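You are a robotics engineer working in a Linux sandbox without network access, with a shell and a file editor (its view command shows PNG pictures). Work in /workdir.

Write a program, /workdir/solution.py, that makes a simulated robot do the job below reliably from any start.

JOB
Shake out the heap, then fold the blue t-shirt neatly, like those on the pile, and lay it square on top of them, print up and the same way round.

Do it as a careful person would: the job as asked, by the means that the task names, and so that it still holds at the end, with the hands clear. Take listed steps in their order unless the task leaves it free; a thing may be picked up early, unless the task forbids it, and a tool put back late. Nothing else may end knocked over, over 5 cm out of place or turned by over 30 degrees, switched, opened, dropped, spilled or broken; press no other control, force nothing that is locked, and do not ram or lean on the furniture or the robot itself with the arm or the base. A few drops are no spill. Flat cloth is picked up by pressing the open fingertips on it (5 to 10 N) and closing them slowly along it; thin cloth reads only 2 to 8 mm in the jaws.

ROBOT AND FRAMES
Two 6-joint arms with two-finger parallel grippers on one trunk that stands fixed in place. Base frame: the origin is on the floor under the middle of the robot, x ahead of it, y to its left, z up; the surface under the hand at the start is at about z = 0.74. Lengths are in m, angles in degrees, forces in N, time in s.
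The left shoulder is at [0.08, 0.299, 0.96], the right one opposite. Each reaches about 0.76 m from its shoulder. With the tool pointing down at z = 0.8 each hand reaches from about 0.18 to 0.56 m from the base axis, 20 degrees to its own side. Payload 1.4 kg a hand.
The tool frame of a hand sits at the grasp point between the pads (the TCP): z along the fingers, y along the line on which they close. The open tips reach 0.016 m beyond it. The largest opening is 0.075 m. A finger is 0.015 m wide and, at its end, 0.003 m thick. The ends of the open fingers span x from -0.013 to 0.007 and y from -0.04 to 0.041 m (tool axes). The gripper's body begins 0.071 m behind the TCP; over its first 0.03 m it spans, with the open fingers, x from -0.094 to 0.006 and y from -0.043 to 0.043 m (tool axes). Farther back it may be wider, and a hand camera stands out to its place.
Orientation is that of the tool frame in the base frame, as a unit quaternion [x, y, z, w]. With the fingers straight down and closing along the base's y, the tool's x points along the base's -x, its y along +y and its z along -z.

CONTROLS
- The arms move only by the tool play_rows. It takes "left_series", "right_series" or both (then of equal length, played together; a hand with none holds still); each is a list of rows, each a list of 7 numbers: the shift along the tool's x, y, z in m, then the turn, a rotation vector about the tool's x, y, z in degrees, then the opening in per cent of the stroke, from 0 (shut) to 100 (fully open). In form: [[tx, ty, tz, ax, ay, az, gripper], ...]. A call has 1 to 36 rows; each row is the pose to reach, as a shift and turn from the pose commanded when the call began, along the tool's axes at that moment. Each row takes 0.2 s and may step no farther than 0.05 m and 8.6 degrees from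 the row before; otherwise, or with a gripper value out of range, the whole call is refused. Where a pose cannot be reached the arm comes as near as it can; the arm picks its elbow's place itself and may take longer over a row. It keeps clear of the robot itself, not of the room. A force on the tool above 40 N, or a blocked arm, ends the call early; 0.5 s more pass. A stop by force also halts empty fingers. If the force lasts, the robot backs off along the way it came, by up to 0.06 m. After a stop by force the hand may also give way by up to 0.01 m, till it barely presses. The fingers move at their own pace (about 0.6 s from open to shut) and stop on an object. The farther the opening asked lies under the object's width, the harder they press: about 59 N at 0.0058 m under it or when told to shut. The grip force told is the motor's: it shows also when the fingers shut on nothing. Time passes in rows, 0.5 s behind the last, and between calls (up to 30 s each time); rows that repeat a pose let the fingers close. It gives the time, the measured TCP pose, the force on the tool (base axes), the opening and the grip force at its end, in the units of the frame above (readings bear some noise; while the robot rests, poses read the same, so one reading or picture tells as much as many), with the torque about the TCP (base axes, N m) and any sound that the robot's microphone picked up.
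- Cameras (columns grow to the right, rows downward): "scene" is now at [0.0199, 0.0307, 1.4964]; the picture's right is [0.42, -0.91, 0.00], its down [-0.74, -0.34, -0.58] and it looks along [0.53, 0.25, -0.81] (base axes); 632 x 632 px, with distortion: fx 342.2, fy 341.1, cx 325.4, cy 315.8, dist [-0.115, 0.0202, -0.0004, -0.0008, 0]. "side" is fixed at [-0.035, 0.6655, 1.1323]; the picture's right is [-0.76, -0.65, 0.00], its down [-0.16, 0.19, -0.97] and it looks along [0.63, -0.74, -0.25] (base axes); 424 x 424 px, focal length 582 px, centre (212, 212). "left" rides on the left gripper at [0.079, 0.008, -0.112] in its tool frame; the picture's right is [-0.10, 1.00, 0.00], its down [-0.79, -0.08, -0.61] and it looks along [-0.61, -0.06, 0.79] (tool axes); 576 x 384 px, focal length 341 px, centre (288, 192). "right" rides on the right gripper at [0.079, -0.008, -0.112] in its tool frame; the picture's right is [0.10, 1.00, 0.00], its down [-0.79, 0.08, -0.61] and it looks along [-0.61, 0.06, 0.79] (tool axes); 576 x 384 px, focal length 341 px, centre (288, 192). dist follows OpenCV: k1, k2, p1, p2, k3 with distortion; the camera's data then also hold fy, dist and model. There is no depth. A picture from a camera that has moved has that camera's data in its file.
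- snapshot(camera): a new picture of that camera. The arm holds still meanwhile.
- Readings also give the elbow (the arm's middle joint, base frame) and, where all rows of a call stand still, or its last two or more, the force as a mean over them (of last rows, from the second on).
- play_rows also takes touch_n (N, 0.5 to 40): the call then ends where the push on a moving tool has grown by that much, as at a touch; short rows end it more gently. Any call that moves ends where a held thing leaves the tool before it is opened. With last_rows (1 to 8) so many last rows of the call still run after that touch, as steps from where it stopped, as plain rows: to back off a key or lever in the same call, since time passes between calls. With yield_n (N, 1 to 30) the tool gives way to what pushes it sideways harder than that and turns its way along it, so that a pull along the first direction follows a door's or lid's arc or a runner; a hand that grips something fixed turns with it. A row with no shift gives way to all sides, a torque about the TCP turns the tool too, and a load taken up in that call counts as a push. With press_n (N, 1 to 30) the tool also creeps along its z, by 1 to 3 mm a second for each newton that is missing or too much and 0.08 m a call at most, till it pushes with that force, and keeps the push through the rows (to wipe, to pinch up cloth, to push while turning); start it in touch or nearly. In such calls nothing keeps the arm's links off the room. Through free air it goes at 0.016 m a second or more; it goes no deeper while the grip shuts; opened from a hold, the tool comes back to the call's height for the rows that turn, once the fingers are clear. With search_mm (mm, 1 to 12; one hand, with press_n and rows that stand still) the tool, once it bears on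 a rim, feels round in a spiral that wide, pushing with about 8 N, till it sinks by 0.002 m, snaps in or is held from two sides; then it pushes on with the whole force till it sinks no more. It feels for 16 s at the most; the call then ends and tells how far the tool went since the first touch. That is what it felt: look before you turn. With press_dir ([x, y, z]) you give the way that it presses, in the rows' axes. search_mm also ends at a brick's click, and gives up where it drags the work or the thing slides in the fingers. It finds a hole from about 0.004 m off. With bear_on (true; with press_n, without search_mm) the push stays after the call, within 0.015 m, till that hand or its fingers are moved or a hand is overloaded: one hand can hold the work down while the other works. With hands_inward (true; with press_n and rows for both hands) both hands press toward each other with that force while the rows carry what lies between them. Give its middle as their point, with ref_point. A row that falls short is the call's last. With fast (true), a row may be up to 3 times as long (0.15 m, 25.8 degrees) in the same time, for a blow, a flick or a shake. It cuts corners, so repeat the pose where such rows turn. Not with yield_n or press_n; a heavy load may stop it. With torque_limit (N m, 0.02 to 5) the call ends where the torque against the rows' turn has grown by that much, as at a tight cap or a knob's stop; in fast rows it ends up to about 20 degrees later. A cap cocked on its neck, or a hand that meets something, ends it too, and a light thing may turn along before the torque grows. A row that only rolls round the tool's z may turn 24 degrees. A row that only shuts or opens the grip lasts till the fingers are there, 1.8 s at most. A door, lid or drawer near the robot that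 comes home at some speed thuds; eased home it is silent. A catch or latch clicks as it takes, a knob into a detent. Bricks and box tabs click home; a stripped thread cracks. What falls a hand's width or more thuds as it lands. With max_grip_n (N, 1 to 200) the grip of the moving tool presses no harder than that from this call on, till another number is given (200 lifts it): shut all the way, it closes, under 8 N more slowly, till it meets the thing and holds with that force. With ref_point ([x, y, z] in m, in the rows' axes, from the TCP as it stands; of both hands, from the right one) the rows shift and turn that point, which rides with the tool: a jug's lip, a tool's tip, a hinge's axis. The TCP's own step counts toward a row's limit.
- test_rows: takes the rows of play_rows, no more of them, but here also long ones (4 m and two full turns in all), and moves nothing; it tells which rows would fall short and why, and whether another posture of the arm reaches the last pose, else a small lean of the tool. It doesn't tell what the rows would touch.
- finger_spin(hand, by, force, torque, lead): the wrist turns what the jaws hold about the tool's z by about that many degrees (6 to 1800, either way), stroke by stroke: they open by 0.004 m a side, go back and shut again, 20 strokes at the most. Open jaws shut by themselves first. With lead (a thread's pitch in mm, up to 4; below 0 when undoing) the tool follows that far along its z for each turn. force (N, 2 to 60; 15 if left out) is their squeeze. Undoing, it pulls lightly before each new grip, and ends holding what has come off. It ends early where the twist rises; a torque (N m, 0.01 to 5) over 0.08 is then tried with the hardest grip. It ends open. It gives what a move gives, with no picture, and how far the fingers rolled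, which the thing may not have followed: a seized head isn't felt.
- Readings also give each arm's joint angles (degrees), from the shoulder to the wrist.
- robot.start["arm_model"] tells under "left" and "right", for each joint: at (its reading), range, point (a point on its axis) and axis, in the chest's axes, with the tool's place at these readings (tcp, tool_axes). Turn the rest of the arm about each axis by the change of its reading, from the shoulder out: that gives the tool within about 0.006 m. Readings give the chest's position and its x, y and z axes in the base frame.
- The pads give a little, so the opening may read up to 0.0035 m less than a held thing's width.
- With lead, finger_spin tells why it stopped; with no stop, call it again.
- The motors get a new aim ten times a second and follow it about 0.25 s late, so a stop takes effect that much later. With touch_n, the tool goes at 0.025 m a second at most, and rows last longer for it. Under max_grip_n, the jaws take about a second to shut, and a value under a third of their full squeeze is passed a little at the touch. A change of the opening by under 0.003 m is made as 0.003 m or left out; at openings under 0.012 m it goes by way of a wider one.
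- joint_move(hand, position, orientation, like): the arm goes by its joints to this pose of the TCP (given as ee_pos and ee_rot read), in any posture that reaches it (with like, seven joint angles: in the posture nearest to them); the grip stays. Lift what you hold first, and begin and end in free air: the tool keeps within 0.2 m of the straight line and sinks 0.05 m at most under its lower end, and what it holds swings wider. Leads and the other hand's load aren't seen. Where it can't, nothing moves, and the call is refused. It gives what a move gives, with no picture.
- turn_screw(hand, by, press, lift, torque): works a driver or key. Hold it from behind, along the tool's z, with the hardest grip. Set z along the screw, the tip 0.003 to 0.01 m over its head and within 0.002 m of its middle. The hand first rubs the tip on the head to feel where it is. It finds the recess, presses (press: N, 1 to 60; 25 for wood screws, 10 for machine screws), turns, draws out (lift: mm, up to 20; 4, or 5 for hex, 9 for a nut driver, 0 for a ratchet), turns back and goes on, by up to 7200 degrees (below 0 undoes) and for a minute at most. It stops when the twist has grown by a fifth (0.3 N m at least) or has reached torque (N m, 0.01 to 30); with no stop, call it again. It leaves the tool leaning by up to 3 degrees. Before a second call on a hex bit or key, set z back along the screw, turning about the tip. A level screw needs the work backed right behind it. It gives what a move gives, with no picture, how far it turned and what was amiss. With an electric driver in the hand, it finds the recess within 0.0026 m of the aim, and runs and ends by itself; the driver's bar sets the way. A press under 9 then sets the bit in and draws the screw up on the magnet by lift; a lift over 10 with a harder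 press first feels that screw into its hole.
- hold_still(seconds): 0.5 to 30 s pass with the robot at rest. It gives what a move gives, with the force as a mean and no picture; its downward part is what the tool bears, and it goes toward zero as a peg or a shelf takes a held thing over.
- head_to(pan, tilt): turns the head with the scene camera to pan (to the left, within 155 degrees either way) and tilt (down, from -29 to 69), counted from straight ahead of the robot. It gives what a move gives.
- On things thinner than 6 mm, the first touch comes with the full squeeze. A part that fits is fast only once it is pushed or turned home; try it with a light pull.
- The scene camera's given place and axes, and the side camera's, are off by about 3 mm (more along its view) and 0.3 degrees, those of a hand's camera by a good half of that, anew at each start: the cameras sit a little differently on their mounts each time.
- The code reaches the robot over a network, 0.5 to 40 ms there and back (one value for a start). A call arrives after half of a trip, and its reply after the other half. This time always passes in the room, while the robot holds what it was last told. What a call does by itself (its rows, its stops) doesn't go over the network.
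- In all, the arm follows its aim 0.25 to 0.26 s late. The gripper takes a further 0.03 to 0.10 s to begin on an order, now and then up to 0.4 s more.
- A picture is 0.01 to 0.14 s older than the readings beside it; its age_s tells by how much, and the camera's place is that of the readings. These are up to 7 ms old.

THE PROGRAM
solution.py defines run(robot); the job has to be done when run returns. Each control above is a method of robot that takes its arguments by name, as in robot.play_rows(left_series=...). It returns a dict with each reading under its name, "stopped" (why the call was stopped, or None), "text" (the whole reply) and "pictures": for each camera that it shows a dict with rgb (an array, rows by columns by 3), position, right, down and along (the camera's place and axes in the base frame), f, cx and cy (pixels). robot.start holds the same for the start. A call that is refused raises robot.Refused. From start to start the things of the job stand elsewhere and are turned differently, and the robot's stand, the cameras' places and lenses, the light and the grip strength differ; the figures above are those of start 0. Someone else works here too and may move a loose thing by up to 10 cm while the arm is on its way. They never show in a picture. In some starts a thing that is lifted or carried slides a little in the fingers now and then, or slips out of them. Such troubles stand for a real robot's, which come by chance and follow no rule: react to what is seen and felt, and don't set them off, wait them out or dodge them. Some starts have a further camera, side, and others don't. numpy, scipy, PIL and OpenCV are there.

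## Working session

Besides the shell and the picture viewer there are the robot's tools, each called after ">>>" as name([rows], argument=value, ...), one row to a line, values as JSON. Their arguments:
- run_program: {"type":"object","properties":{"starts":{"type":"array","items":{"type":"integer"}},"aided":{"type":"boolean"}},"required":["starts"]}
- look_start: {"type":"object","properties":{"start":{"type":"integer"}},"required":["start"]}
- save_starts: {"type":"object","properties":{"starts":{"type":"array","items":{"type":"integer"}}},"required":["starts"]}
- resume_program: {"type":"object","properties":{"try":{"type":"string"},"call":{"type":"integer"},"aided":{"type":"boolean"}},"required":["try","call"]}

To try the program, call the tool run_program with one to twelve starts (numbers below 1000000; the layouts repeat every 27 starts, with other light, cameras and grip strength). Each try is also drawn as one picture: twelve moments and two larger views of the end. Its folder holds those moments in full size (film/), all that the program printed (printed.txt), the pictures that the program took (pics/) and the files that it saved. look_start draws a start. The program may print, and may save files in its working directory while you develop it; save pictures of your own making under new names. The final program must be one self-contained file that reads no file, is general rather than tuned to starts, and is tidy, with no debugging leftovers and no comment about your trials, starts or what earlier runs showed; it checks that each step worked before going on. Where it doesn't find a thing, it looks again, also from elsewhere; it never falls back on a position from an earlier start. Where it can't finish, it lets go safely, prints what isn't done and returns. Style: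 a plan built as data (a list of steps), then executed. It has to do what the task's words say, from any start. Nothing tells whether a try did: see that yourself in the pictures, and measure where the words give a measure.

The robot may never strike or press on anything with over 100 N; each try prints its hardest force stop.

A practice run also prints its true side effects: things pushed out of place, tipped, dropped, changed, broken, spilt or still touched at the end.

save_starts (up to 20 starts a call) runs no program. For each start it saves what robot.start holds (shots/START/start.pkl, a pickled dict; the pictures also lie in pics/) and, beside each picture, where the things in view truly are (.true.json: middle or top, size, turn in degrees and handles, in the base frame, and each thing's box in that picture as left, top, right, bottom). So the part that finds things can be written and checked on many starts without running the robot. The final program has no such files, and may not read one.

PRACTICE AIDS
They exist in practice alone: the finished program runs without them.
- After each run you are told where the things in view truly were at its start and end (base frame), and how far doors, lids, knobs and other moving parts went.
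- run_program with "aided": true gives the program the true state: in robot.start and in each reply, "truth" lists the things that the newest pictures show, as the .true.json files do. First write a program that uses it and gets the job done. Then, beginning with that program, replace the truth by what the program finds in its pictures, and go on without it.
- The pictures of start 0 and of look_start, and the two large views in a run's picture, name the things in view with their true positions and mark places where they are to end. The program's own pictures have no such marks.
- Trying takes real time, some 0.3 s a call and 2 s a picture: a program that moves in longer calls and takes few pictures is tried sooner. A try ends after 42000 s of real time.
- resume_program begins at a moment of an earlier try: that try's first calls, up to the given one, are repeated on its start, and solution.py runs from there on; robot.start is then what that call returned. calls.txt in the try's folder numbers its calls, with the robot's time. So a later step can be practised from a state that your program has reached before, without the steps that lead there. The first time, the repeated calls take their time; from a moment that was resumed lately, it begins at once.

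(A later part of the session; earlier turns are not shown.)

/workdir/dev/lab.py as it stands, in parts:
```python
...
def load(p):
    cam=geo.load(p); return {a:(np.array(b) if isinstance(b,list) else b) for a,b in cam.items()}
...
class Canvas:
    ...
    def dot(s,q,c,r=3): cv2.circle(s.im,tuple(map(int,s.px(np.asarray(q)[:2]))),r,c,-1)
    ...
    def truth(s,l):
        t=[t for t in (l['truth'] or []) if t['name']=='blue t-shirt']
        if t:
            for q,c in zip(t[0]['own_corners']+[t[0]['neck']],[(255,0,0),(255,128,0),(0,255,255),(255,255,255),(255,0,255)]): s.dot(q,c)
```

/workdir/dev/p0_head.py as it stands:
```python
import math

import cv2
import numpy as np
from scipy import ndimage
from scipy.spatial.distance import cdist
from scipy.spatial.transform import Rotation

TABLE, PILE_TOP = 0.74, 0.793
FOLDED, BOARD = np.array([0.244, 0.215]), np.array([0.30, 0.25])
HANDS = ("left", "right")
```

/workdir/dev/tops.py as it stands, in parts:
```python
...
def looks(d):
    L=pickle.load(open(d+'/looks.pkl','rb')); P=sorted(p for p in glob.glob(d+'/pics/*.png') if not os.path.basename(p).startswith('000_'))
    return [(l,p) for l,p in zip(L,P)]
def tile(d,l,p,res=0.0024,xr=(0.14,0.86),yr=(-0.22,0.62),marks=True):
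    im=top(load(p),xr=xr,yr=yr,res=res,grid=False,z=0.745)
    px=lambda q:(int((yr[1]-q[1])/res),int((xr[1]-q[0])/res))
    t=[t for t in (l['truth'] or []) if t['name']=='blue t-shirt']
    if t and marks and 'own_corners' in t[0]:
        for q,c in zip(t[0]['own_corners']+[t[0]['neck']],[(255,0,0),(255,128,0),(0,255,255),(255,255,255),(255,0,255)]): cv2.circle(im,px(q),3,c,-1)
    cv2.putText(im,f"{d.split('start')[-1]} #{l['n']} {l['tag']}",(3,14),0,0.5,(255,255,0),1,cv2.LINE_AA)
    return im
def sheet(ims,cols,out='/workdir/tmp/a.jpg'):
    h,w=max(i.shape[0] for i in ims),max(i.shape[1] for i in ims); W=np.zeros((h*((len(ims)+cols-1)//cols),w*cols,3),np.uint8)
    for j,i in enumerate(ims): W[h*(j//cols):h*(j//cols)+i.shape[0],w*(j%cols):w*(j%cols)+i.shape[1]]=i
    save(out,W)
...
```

```bash
cd /workdir; cat dev/p2_see.py; cat dev/lab.py dev/seq.py
```

```text
# ---------------------------------------------------------------- seeing

CELL, CORNER, CELLS = 0.002, np.array([0.1, -0.7]), (500, 750)
GRID = CORNER + CELL * np.stack(np.indices(CELLS), axis=-1)


def project(camera, points):
    """Pixel columns and rows of points in the base frame."""
    ray = np.asarray(points, float) - camera["position"]
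    depth = np.maximum(ray @ camera["along"], 1e-3)
    x, y = ray @ camera["right"] / depth, ray @ camera["down"] / depth
    k1, k2, p1, p2, k3 = camera.get("dist", np.zeros(5))
    r2 = np.minimum(x * x + y * y, 4.0)
    scale = 1 + r2 * (k1 + r2 * (k2 + r2 * k3))
    x, y = x * scale + 2 * p1 * x * y + p2 * (r2 + 2 * x * x), y * scale + p1 * (r2 + 2 * y * y) + 2 * p2 * x * y
    return np.stack([camera["f"] * x + camera["cx"], camera.get("fy", camera["f"]) * y + camera["cy"]], axis=-1)


def sample(camera, points):
    pixels = project(camera, points).astype(np.float32)
    picture = cv2.GaussianBlur(np.ascontiguousarray(camera["rgb"]).astype(np.float32), (0, 0), 0.6)
    return cv2.remap(picture, pixels[..., 0], pixels[..., 1], cv2.INTER_LINEAR)


def white_balance(camera):
    """Gains that give the green table top its standard colour."""
    colours = sample(camera, np.dstack([GRID, np.full(CELLS, TABLE)])[100:340:4, 250:600:4]).reshape(-1, 3)
    greens = colours[(colours[:, 1] > colours[:, 0]) & (colours[:, 1] > 1.05 * colours[:, 2])]
    return np.array([120.0, 148.0, 118.0]) / np.median(greens, axis=0) if len(greens) > 200 else np.ones(3)


def colours_at(camera, points):
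    """Masks of blue cloth, yellow print, white and green table top over a sheet of points."""
    r, g, b = np.moveaxis(sample(camera, points) * white_balance(camera), -1, 0)
    green = (g > 1.1 * r) & (g > 1.06 * b) & (g > 35)
    return {"blue": (b > 1.04 * g) & (b > 1.28 * r) & (b > 22),
            "yellow": (r > 1.5 * b) & (g > 1.45 * b) & (r > 0.82 * g) & (r > 80),
            "white": (g < 1.1 * r) & (np.minimum(np.minimum(r, g), b) > 105),
            "green": green}


def from_above(camera, z):
    return colours_at(camera, np.dstack([GRID, np.full(CELLS, z)]))


def disc(radius):
    size = 2 * round(radius / CELL) + 1
    return cv2.getStructuringElement(cv2.MORPH_ELLIPSE, (size, size))


def morph(mask, operation, radius):
    return cv2.morphologyEx(mask.astype(np.uint8), operation, disc(radius)) > 0


def area(mask):
    return mask.sum() * CELL**2


def patches(mask, least=0.002):
    """The connected parts of a mask with at least this area, largest first, their holes filled."""
    labels, count = ndimage.label(mask)
    sizes = np.bincount(labels.ravel(), minlength=count + 1)[1:] * CELL**2
    return [ndimage.binary_fill_holes(labels == k + 1) for k in np.argsort(-sizes) if sizes[k] >= least]


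def hull(mask):
    filled = np.zeros(CELLS, np.uint8)
    cv2.fillConvexPoly(filled, cv2.convexHull(cv2.findNonZero(mask.astype(np.uint8))), 1)
    return filled > 0


class Shape:
    """A region of the table as seen from above."""

    def __init__(self, mask):
        self.mask, self.points, self.area = mask, GRID[mask], area(mask)
        inside, outside = (cv2.distanceTransform(m.astype(np.uint8), cv2.DIST_L2, 5) for m in (mask, ~mask))
        self.field = CELL * np.where(mask, inside - 0.5, 0.5 - outside)
        contours = cv2.findContours(mask.astype(np.uint8), cv2.RETR_EXTERNAL, cv2.CHAIN_APPROX_NONE)[0]
        self.outline = CORNER + CELL * max(contours, key=len)[:, 0, ::-1]  # has the region on its left

    def depth(self, points):
        """How far inside the region points lie; below zero outside."""
        cells = (np.asarray(points) - CORNER) / CELL
        return ndimage.map_coordinates(self.field, cells.reshape(-1, 2).T, order=1, mode="nearest").reshape(cells.shape[:-1])

    def tip_at(self, point, radius=0.042):
        """A place to pinch, just inside the outline at a point."""
        return self.points[np.linalg.norm(self.points - point, axis=1) < radius].mean(axis=0)

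    def tip_near(self, point):
        return self.tip_at(self.outline[np.argmin(np.linalg.norm(self.outline - point, axis=1))])

    def tip_toward(self, angle):
        return self.tip_at(self.points[np.argmax(self.points @ unit(angle))])

    def sleeves(self, pinched):
        """Cuff corners, known by the armpit's notch beside them, as (place on the outline, side), best first."""
        cover = cv2.filter2D(self.mask.astype(np.float32), -1, disc(0.032) / disc(0.032).sum())
        bulge = 0.52 - cover[tuple(np.round((self.outline - CORNER) / CELL).astype(int).T)]
        clear = np.ones(len(bulge), bool)
        for point in pinched:
            clear &= np.linalg.norm(self.outline - point, axis=1) > 0.085
        corners = np.flatnonzero((bulge == ndimage.maximum_filter1d(bulge, 25, mode="wrap")) & (bulge > 0.07) & clear)
        found = []
        for k in corners:
            near = (k + np.arange(-90, 91)) % len(bulge)
            apart = np.linalg.norm(self.outline[near] - self.outline[k], axis=1)
            notch = (0.01 - bulge[near]).clip(0, 0.16) * clear[near] * np.exp(-((apart - 0.11) / 0.05) ** 2)
            found.append((min(bulge[k], 0.2) * notch.max(), int(k), 1 if np.argmax(notch) < 90 else -1))
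        return [(k, side) for score, k, side in sorted(found, reverse=True) if score > 0.009]

    def shoulder_line(self, cuff, side):
        """The outline from a cuff over the collar to the other cuff, or None if it does not show."""
        line = np.roll(self.outline, -cuff, axis=0)
        line = line if side > 0 else line[::-1]
        apart = np.linalg.norm(line - line[0], axis=1)
        falling = np.flatnonzero((apart < np.maximum.accumulate(apart) - 0.025) & (np.arange(len(line)) > 60))
        line = line[:np.argmax(apart[:falling[0]]) + 1]
        own = to_local(line[0], heading(line[-1] - line[0]), line) * [1, -side]
        span, (along, bulge) = own[-1, 0], own[np.argmax(own[:, 1])]
        return line if 0.44 < span < 0.56 and 0.08 < bulge < 0.17 and 0.3 < along / span < 0.7 else None

    def box(self, near_angle):
        """Middle, heading and size of the rectangle that fits best, turned about like near_angle."""
        angles = near_angle + np.arange(-45, 45, 0.5)
        spans = [np.percentile(to_local(0, angle, self.outline), [4, 96], axis=0) for angle in angles]
        gaps = [np.abs(to_local(0, angle, self.outline)[:, None] - span).min(axis=(1, 2)).clip(max=0.01).mean()
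                for angle, span in zip(angles, spans)]
        best = int(np.argmin(gaps))
        return to_base(0, angles[best], spans[best].mean(axis=0)), angles[best], spans[best][1] - spans[best][0] + CELL


def cloth_in(colours, free):
    """Blue cloth together with its print."""
    large_white = morph(morph(colours["white"], cv2.MORPH_OPEN, 0.022), cv2.MORPH_DILATE, 0.02)
    ink = colours["yellow"] | (colours["white"] & free & ~large_white)
    return morph(colours["blue"] | (morph(colours["blue"] | ink, cv2.MORPH_CLOSE, 0.008) & morph(ink, cv2.MORPH_DILATE, 0.008)),
                 cv2.MORPH_OPEN, 0.003)


class Table:
    """The table top, the pile on it and the free room beside the pile."""

    def __init__(self, camera):
        colours = from_above(camera, TABLE)
        greens = patches(morph(colours["green"], cv2.MORPH_OPEN, 0.004), 0.1)
        if not greens:
            raise Trouble("the table is not in sight")
        self.top = hull(greens[0])
        self.top_depth = Shape(self.top).depth
        self.pile = self.find_pile(camera)
        taken = morph(self.top & colours["white"], cv2.MORPH_OPEN, 0.003)
        cloth = morph(cloth_in(colours, False) & self.top, cv2.MORPH_DILATE, 0.006)
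        open_top = morph((colours["green"] | cloth) & self.top & ~taken, cv2.MORPH_OPEN, 0.004)
        self.board = np.all(np.abs(to_local(*self.pile, GRID) + [0.008, 0]) < BOARD / 2 + 0.004, axis=-1)
        behind_pile = np.all(np.abs(to_local(*self.pile, GRID)) < BOARD / 2 + 0.07, axis=-1) & ~colours["green"]
        self.taken = self.board | (behind_pile & hull(self.pile_seen(cloth)))
        self.free = Shape(patches(open_top | self.taken, 0.1)[0] & ~self.taken)

    def pile_seen(self, cloth):
        return min(patches(cloth, 0.015), key=lambda patch: np.linalg.norm(GRID[patch].mean(axis=0) - self.pile[0]))

    def find_pile(self, camera):
        """Middle and collar heading of the stack of blue cloth that has a white board round it."""
        colours, found = from_above(camera, PILE_TOP - 0.021), []
        for patch in patches(cloth_in(colours, False) & morph(self.top, cv2.MORPH_DILATE, 0.03), 0.03):
            rim = morph(patch, cv2.MORPH_DILATE, 0.02) & ~patch
            sun = colours["yellow"] & patch
            if colours["white"][rim].mean() > 0.2 and area(sun) > 0.002:
                shape = Shape(patch)
                middle, angle, size = shape.box(heading(shape.points.mean(axis=0) - GRID[sun].mean(axis=0)))
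                if np.all(np.abs(size - FOLDED) < 0.04):
                    found.append((middle + 0.002 * unit(angle), angle))
        if not found:
            raise Trouble("the pile is not in sight")
        return found[0]

    def shirt(self, camera, z=TABLE + 0.004):
        """The loose shirt, and whether it shows its print."""
        colours = from_above(camera, z)
        room = morph(self.top, cv2.MORPH_DILATE, 0.03) & ~morph(self.taken, cv2.MORPH_DILATE, 0.004)
        parts = patches(cloth_in(colours, self.free.field > 0.012) & room, 0.008)
        parts = [part for part in parts if self.top[part].mean() > 0.5]
        if not parts:
            raise Trouble("the shirt is not in sight")
        shirt = Shape(parts[0])
        shirt.face_up = area(colours["yellow"] & shirt.mask) > 0.0004 or area(colours["white"] & (shirt.field > 0.006)) > 0.0015
        return shirt


class Template:
    """A stretch of outline that has the cloth on its left."""

    def __init__(self, corners):
        corners = np.array(corners, float)
        points, normals = [], []
        for a, b in zip(corners, corners[1:]):
            count = max(2, round(np.linalg.norm(b - a) / 0.012))
            points += [a + (b - a) * (k + 0.5) / count for k in range(count)]
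            normals += [unit(heading(b - a) + 90)] * count
        self.corners, self.points, self.inward = corners, np.array(points), np.array(normals)

    def misfit(self, shape, placings, cap):
        """The mean gap, each at most cap, between outline and template for rows of (x, y, angle, side)."""
        placings = np.atleast_2d(placings)
        turn = np.radians(placings[:, 2:3])
        gap = 0.0
        for offset in (-0.006, 0.006):
            x, y = (self.points + offset * self.inward).T
            y = y * placings[:, 3:4]
            placed = np.stack([placings[:, 0:1] + x * np.cos(turn) - y * np.sin(turn),
                               placings[:, 1:2] + x * np.sin(turn) + y * np.cos(turn)], axis=-1)
            gap = gap + np.abs(shape.depth(placed) - offset) / 2
        return np.minimum(gap, cap).mean(axis=1)

    def matches(self, shape, anchor, count=6, cap=0.02):
        """The best placings (misfit, Placing), found by trying one corner all along the outline."""
        spots = shape.outline[::6]
        angle, side = (a.ravel() for a in np.meshgrid(np.arange(0, 360, 8.0), [1.0, -1.0]))
        lever = np.array([to_base(0, a, self.corners[anchor] * [1, s]) for a, s in zip(angle, side)])
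        trials = np.array([np.column_stack([spot - lever, angle, side]) for spot in spots])
        scores = np.array([self.misfit(shape, trial, cap) for trial in trials])
        left, found = scores.min(axis=1), []
        while len(found) < count and np.isfinite(left.min()):
            k = int(np.argmin(left))
            for mirrored in (side > 0, side < 0):
                found.append(self.refined(shape, trials[k][mirrored][np.argmin(scores[k][mirrored])], anchor, cap))
            left[np.linalg.norm(spots - spots[k], axis=1) < 0.05] = np.inf
        return sorted(found, key=lambda match: match[0])

    def refined(self, shape, best, anchor, cap):
        steps = np.array(list(np.ndindex(3, 3, 3))) - 1.0
        pivot = self.points.mean(axis=0) * [1, best[3]]
        for size in (1.0, 1.0, 0.5, 0.5, 0.25, 0.25, 0.12):
            angles = best[2] + 4 * size * steps[:, 2]
            places = to_base(best[:2], best[2], pivot) + 0.006 * size * steps[:, :2] - [to_base(0, a, pivot) for a in angles]
            trials = np.column_stack([places, angles, np.full(len(steps), best[3])])
            scores = self.misfit(shape, trials, cap)
            best = trials[np.argmin(scores)]
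        return float(scores.min()), Placing(best[:2], best[2], best[3])


class Placing:
    """Where the shirt's own coordinates (down from the collar, out to one side) lie on the table."""

    def __init__(self, origin, angle, side):
        self.origin, self.angle, self.side = np.array(origin), float(angle), float(side)

    def at(self, points):
        return to_base(self.origin, self.angle, np.asarray(points) * [1, self.side])

    def own(self, points):
        return to_local(self.origin, self.angle, points) * [1, self.side]


BACK_NECK, COLLAR, SEAM = (0.02, 0.0), (0.0, 0.057), (0.04, 0.152)
CUFF_TOP, CUFF_LOW, ARMPIT, HEM = (0.125, 0.262), (0.21, 0.2), (0.195, 0.17), (0.47, 0.17)
LENGTH, HALF_WIDTH = HEM
BODY = Template([(0.25, -HALF_WIDTH), (LENGTH, -HALF_WIDTH), HEM, (0.25, HALF_WIDTH)])
HALF_OUTLINE = [HEM, ARMPIT, CUFF_LOW, CUFF_TOP, SEAM, COLLAR, BACK_NECK]
WHOLE = Template(HALF_OUTLINE + [(down, -out) for down, out in HALF_OUTLINE[-2::-1]] + [HEM])
import sys,time; sys.path.insert(0,'/workdir/dev')
from tops import looks,sheet,rundirs,glob,pickle,os,re
import geo
def load(p):
    cam=geo.load(p); return {a:(np.array(b) if isinstance(b,list) else b) for a,b in cam.items()}
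exec(''.join(open('/workdir/dev/'+f).read() for f in ('p0_head.py','p1_arm.py','p2_see.py')))
np.set_printoptions(precision=3,suppress=True,linewidth=200)
class Canvas:
    def __init__(s,cam,xr=(0.14,0.86),yr=(-0.22,0.62),res=0.0026,z=0.744,text=''):
        s.im=geo.top(cam,xr=xr,yr=yr,res=res,grid=False,z=z); s.xr,s.yr,s.res=xr,yr,res; s.row=14
        if text: s.text(text)
    def px(s,q): q=np.asarray(q); return np.stack([(s.yr[1]-q[...,1])/s.res,(s.xr[1]-q[...,0])/s.res],-1).round().astype(np.int32)
    def line(s,Q,c,closed=False): cv2.polylines(s.im,[s.px(Q)],closed,c,1,cv2.LINE_AA)
    def dot(s,q,c,r=3): cv2.circle(s.im,tuple(map(int,s.px(np.asarray(q)[:2]))),r,c,-1)
    def text(s,t,c=(255,255,0)): cv2.putText(s.im,t,(3,s.row),0,0.45,c,1,cv2.LINE_AA); s.row+=15
    def truth(s,l):
        t=[t for t in (l['truth'] or []) if t['name']=='blue t-shirt']
        if t:
            for q,c in zip(t[0]['own_corners']+[t[0]['neck']],[(255,0,0),(255,128,0),(0,255,255),(255,255,255),(255,0,255)]): s.dot(q,c)
"""seq.py RUNPREFIX TAGREGEX starts... : one row of top views per start"""
import sys; sys.path.insert(0,'/workdir/dev')
from tops import *
rows=[]
for s in sys.argv[3:]:
    d=f'/workdir/runs/{sys.argv[1]}_start{s}'
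    rows.append([tile(d,l,p,0.0036,xr=(0.14,0.8),yr=(-0.2,0.6)) for l,p in looks(d) if re.fullmatch(sys.argv[2],l['tag']) and 'scene' in p])
n=min(9,max(map(len,rows))); blank=np.zeros_like(rows[0][0])
sheet([im for r in rows for im in (r+[blank]*n)[:n]],n)
```

```bash
cd /workdir; python3 dev/seq.py 011 "flat" 0 3 4 5 7 8 9 11
```

```text
(no output)
```

```bash
cd /workdir; cat > dev/grid.py <<'E'
"""grid.py RUNPREFIX TAGREGEX cols res starts... : all matching top views in a grid"""
import sys; sys.path.insert(0,'/workdir/dev')
from tops import *
ims=[]
for s in sys.argv[5:]:
    d=f'/workdir/runs/{sys.argv[1]}_start{s}'
    ims+=[tile(d,l,p,float(sys.argv[4]),xr=(0.14,0.8),yr=(-0.45 if 'final' in sys.argv[2] else -0.2,0.6)) for l,p in looks(d) if re.fullmatch(sys.argv[2],l['tag']) and 'scene' in p]
sheet(ims,int(sys.argv[3]))
E
python3 dev/grid.py 011 flat 4 0.002 0 3 4 5 7 8 9 11; cat dev/tops.py
```

```text
import sys,glob,pickle,os,re
sys.path.insert(0,'/workdir/dev')
from geo import *
def looks(d):
    L=pickle.load(open(d+'/looks.pkl','rb')); P=sorted(p for p in glob.glob(d+'/pics/*.png') if not os.path.basename(p).startswith('000_'))
    return [(l,p) for l,p in zip(L,P)]
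def tile(d,l,p,res=0.0024,xr=(0.14,0.86),yr=(-0.22,0.62),marks=True):
    im=top(load(p),xr=xr,yr=yr,res=res,grid=False,z=0.745)
    px=lambda q:(int((yr[1]-q[1])/res),int((xr[1]-q[0])/res))
    t=[t for t in (l['truth'] or []) if t['name']=='blue t-shirt']
    if t and marks and 'own_corners' in t[0]:
        for q,c in zip(t[0]['own_corners']+[t[0]['neck']],[(255,0,0),(255,128,0),(0,255,255),(255,255,255),(255,0,255)]): cv2.circle(im,px(q),3,c,-1)
    cv2.putText(im,f"{d.split('start')[-1]} #{l['n']} {l['tag']}",(3,14),0,0.5,(255,255,0),1,cv2.LINE_AA)
    return im
def sheet(ims,cols,out='/workdir/tmp/a.jpg'):
    h,w=max(i.shape[0] for i in ims),max(i.shape[1] for i in ims); W=np.zeros((h*((len(ims)+cols-1)//cols),w*cols,3),np.uint8)
    for j,i in enumerate(ims): W[h*(j//cols):h*(j//cols)+i.shape[0],w*(j%cols):w*(j%cols)+i.shape[1]]=i
    save(out,W)
def rundirs(pat): return sorted(glob.glob('/workdir/runs/'+pat+'*'),key=lambda d:[int(x) for x in re.findall(r'\d+',d)])
if __name__=='__main__':
    res=float(sys.argv[4]) if len(sys.argv)>4 else 0.0028
    ims=[tile(d,l,p,res) for d in rundirs(sys.argv[1]) for l,p in looks(d) if re.fullmatch(sys.argv[2],l['tag']) and 'scene' in p]
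    sheet(ims,int(sys.argv[3]))
```

View /workdir/tmp/a.jpg

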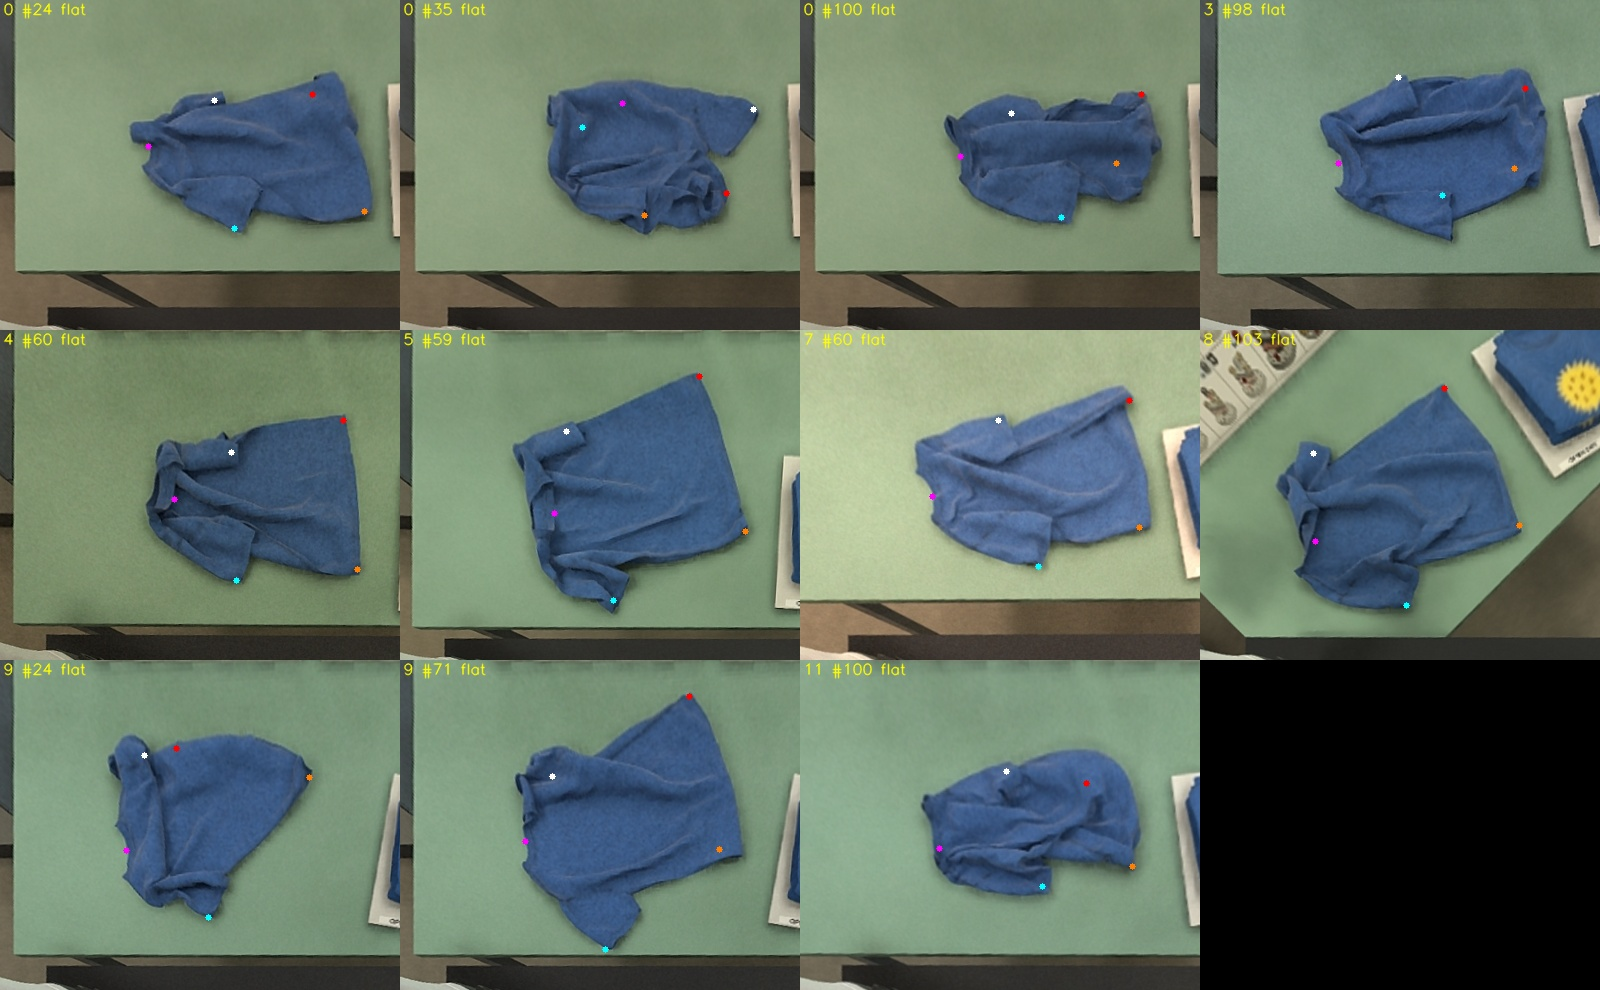

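```bash
cd /workdir; cat > tmp/v1.py <<'E'
exec(open('/workdir/dev/lab.py').read())
from PIL import Image
ims=[]
for s in (4,5,7,8,9):
    d=f'/workdir/runs/011_start{s}'
    L=looks(d); M=pickle.load(open(d+'/moves.pkl','rb'))
    idx=[i for i,(l,p) in enumerate(L) if l['tag']=='by shoulders' and 'scene' in p]
    i=idx[-1]
    l,p=L[i-1]; c=Canvas(load(p),xr=(0.14,0.8),yr=(-0.2,0.6),res=0.002,text=f"{s} {l['tag']}"); c.truth(l)
    for m in M:
        if l['n']<m['n']<L[i][0]['n'] and m['rows'][-1].get('left',[0]*6)[2]<0.75 :
            for h in ('left','right'):
                if h in m['rows'][-1]: c.dot(m['r'][h+'_ee_pos'][:2],(0,255,0))
    ims.append(c.im)
    im=np.array(Image.open(L[i][1]).convert('RGB')); ims.append(cv2.resize(im,(330,330)))
    if 'side' in L[i+1][1]: im=np.array(Image.open(L[i+1][1]).convert('RGB')); ims.append(cv2.resize(im,(330,330)))
    else: ims.append(np.zeros((330,330,3),np.uint8))
    l,p=[(l,p) for l,p in L[i:] if l['tag']=='flat'][0]; c=Canvas(load(p),xr=(0.14,0.8),yr=(-0.2,0.6),res=0.002); c.truth(l); ims.append(c.im)
sheet(ims,4)
E
python3 tmp/v1.py
```

```text
(no output)
```

View /workdir/tmp/a.jpg

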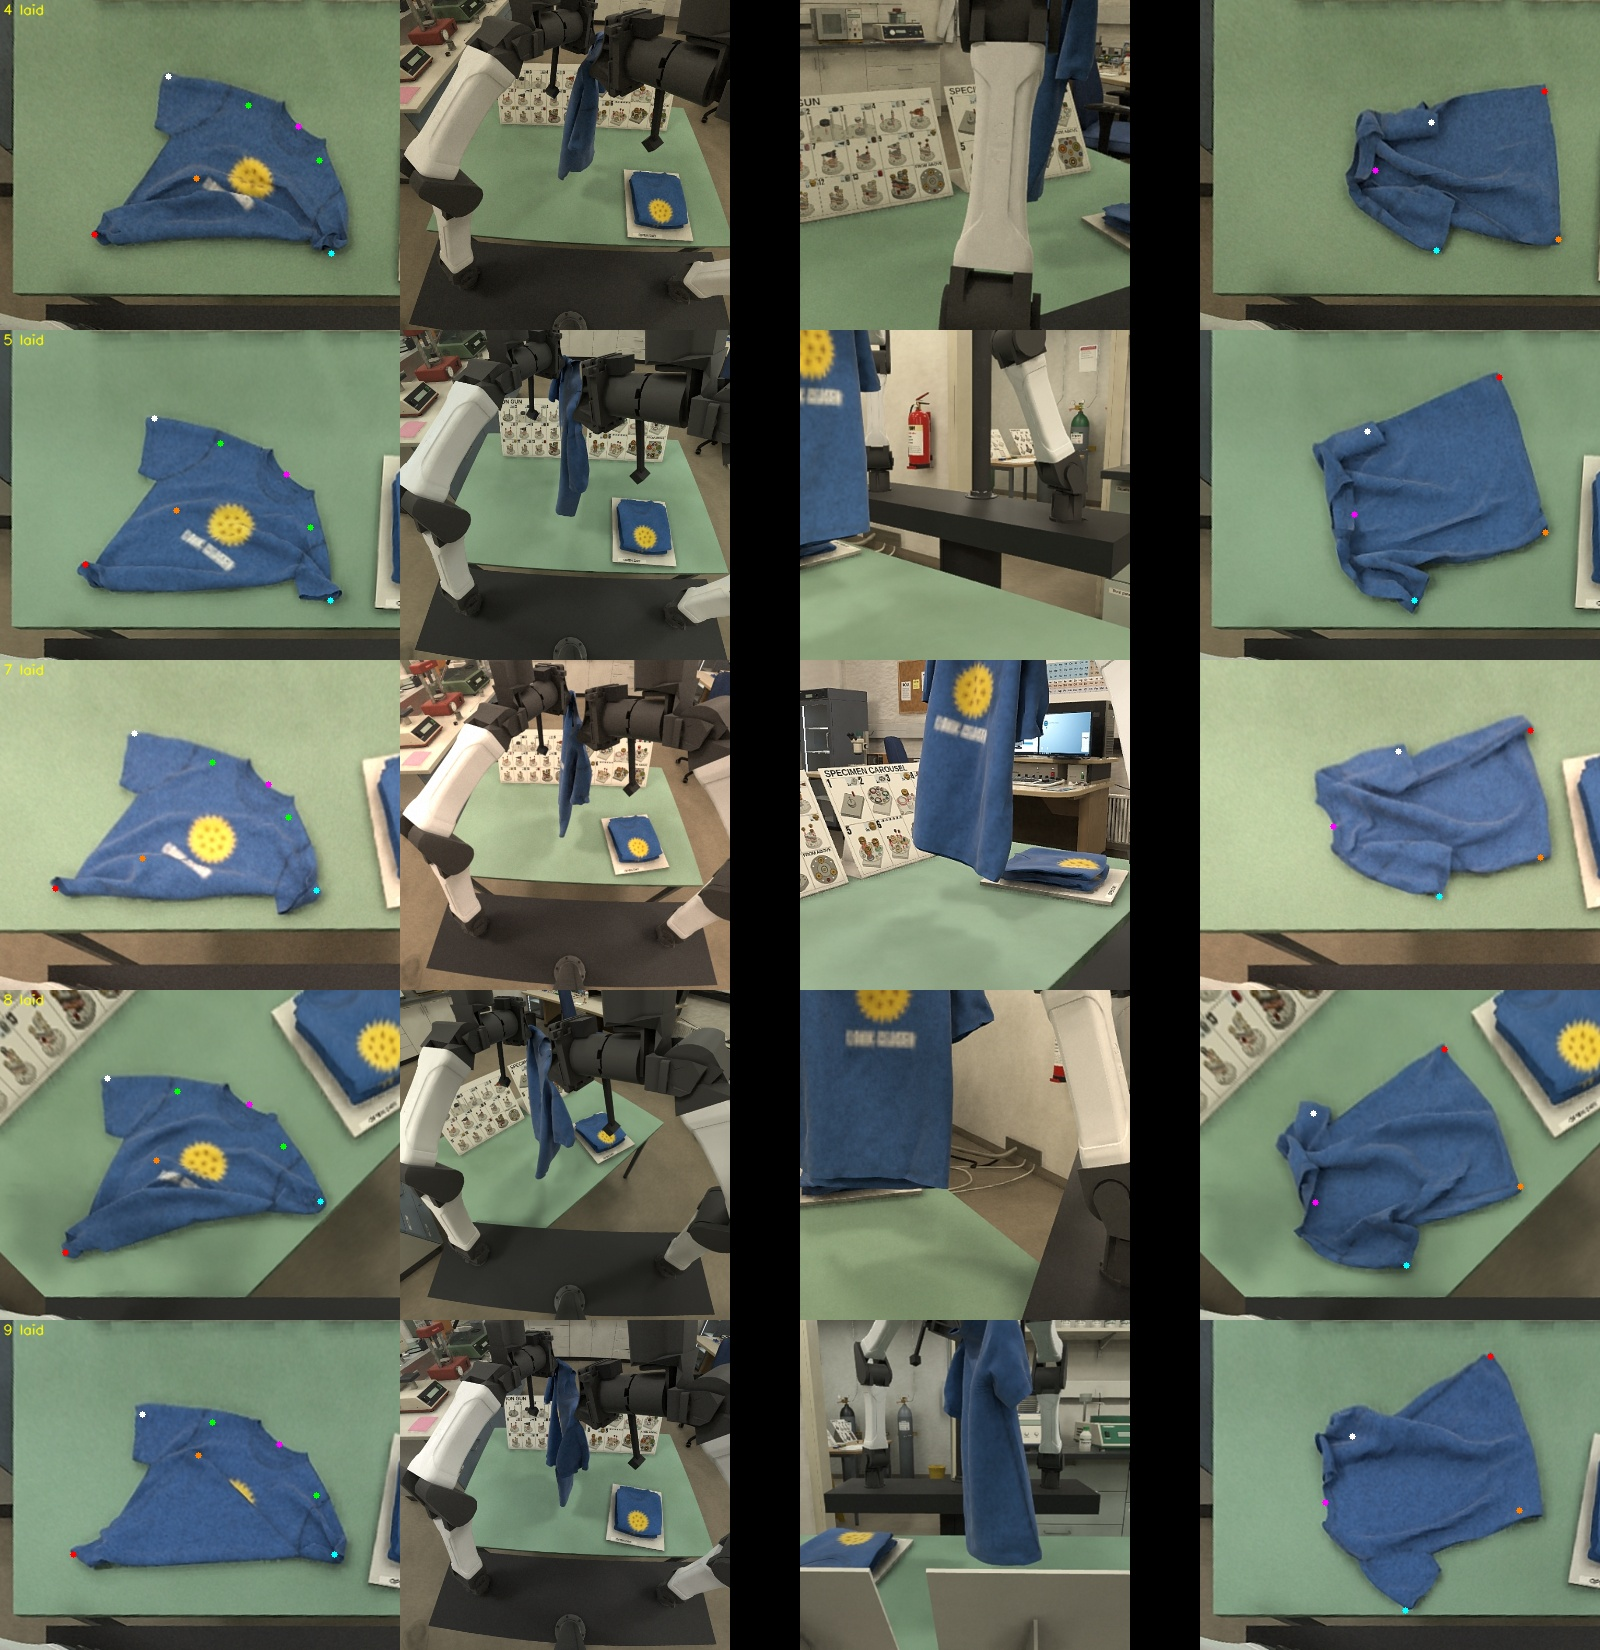

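```bash
cd /workdir; python3 dev/seq.py 011 "laid|line" 0 1 3 6 8 10 11 15; grep -E "^  #[0-9]+ t=" runs/011_start5/log.txt | awk 'NR%8==0' | cut -c1-50
```

```text
  #13 t=25.6 real=298 rows=8
  #23 t=47.5 real=571 rows=6
  #33 t=65.4 real=770 rows=7
  #42 t=87.9 real=1073 rows=7
  #52 t=104.2 real=1275 rows=8
  #64 t=127.9 real=1563 rows=5
  #74 t=152.2 real=1889 rows=16
  #83 t=170.3 real=2083 rows=4
```

View /workdir/tmp/a.jpg

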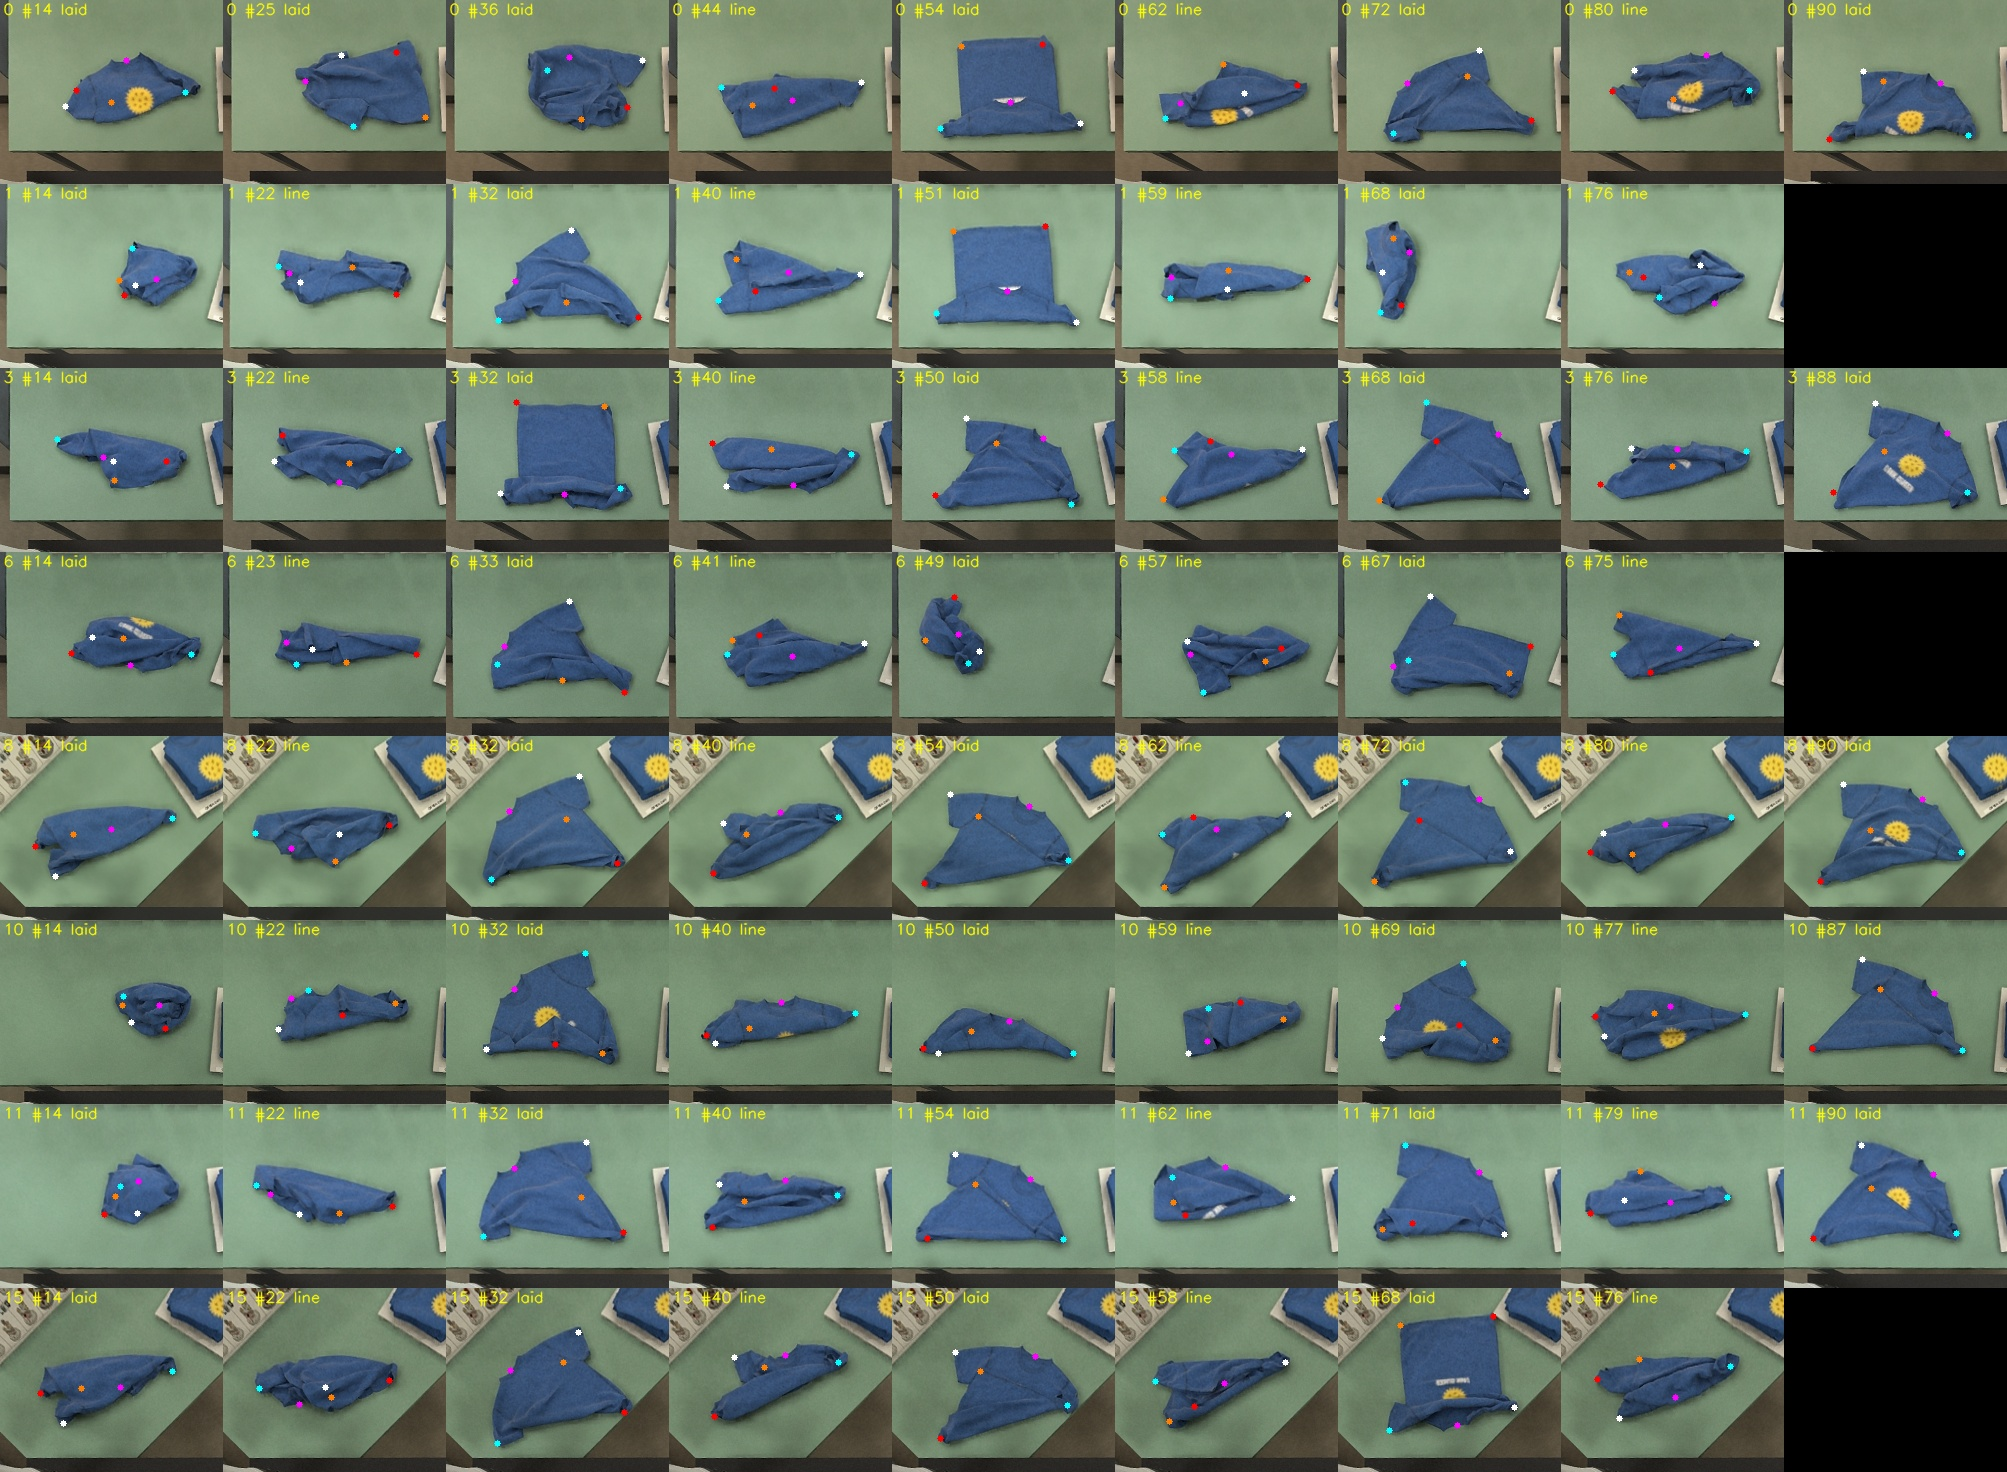

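```bash
cd /workdir; awk '/STEP lay it on its face/{f=1} f{print} /TROUBLE/{if(f) exit}' runs/011_start5/log.txt | cut -c1-260; grep station runs/011_start{5,8}/log.txt
```

```text
STEP lay it on its face t 97.6
  grips {'left': array([0.58 , 0.162]), 'right': array([ 0.41 , -0.023])} {'left': array([  0.571,   0.164,   0.721, -14.891,  11.   ]), 'right': array([ 0.406, -0.026,  0.726, 38.375,  8.   ])} 0.11
  #50 t=99.7 real=1218 rows=6
      l [0.571 0.164 0.85 ] y-15 t17 err=[16 -5  4] F=[-4  0 -1] w=37.2
      r [ 0.406 -0.026  0.85 ] y38 t8 err=[3 3 1] F=[-3 -1 -2] w=37.2
  #51 t=102.0 real=1240 rows=7
      l [0.571 0.164 0.721] y-15 t11 err=[ 7 -6 23] F=[10 -4  7] w=2.5
      r [ 0.406 -0.026  0.726] y38 t8 err=[ 3  9 17] F=[-4 -1  6] w=3.1
  #52 t=104.2 real=1275 rows=8
      l [0.598 0.056 1.28 ] y-24 t85 err=[ -5  -1 -14] F=[-2 -1  1] w=2.5
      r [0.357 0.014 1.28 ] y47 t70 err=[  7  -2 -16] F=[ 2 -1 -2] w=3.1
  #53 t=106.0 real=1300 rows=5
      l [0.598 0.056 1.28 ] y-24 t85 err=[-8 -5 16] F=[-7  3 -6] w=2.5
      r [0.357 0.014 1.28 ] y47 t70 err=[ 5 -1  1] F=[ 0 -3 -5] w=3.1
  #54 LOOK by shoulders {'centre': [0.48, 0.037, 1.112], 'top_z': 1.324, 'own_corners': [[0.65, 0.066, 0.869], [0.377, 0.01, 0.86], [0.316, -0.021, 1.136], [0.58, 0.094, 1.204]], 'lies_open': 0.13, 'neck': [0.47, 0.004, 1.308]}
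  #55 LOOK by shoulders {'centre': [0.479, 0.037, 1.11], 'top_z': 1.322, 'own_corners': [[0.644, 0.063, 0.866], [0.373, 0.004, 0.859], [0.317, -0.016, 1.133], [0.577, 0.088, 1.2]], 'lies_open': 0.13, 'neck': [0.47, 0.003, 1.307]}
  #56 t=109.9 real=1359 rows=16 gap=0.046
      l [0.545 0.352 0.752] y6 t8 err=[-3  0  1] F=[-12  -1   0] w=2.2
      r [0.305 0.309 0.752] y68 t41 err=[ 13 -13   5] F=[ -4 -14   3] w=3.1
  #57 t=111.7 real=1383 rows=4 gap=0.038
      l [0.545 0.352 0.812] y6 t11 err=[ 7  4 -2] F=[6 1 0] w=37.2
      r [0.305 0.309 0.812] y68 t44 err=[ 4  2 -9] F=[ 5 10  0] w=36.9
  #58 t=114.3 real=1394 rows=10 gap=0.036
      l [0.17  0.55  0.965] y60 t5 err=[ 1  0 -5] F=[-3 -2 -4] w=37.2
      r [ 0.17  -0.55   0.965] y-60 t5 err=[ 4 -5 -6] F=[-2 -3 -2] w=36.9
  #59 LOOK flat {'centre': [0.467, 0.175, 0.748], 'top_z': 0.789, 'own_corners': [[0.707, 0.002, 0.742], [0.397, -0.091, 0.753], [0.26, 0.173, 0.757], [0.598, 0.266, 0.741]], 'lies_open': 0.74, 'neck': [0.433, 0.291, 0.749]}
  flat misfit 0.0094 body 0.0037 area 0.138 [0.419 0.397] 286.0 False
TROUBLE the shirt does not lie flat on its face
runs/011_start5/log.txt:  station 0.30800000000000005 -0.07999999999999985 91.0 [0.079 0.075 0.062 0.09  0.109 0.112 0.06  0.343 0.068 0.388 0.059 0.054 0.396 0.103 0.391 0.185 0.227 0.093 0.468]
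runs/011_start5/log.txt:  station 0.42000000000000015 0.36000000000000054 -80.0 [0.074 0.025 0.027 0.056 0.134 0.103 0.15  0.092 0.401 0.041 0.406 0.036 0.343 0.041 0.069 0.073 0.375 0.022 0.102]
runs/011_start8/log.txt:  station 0.3480000000000001 -0.039999999999999813 100.0 [-0.004  0.05   0.041  0.095  0.039 -0.005  0.093  0.287  0.108  0.402  0.014  0.069  0.409  0.119  0.36   0.123  0.257  0.023  0.502]
runs/011_start8/log.txt:  station 0.3560000000000001 0.4160000000000006 -70.0 [ 0.042  0.012 -0.012  0.058  0.019  0.07   0.161  0.141  0.352 -0.009  0.411  0.076  0.351  0.023  0.017  0.115  0.379  0.002  0.049]
```

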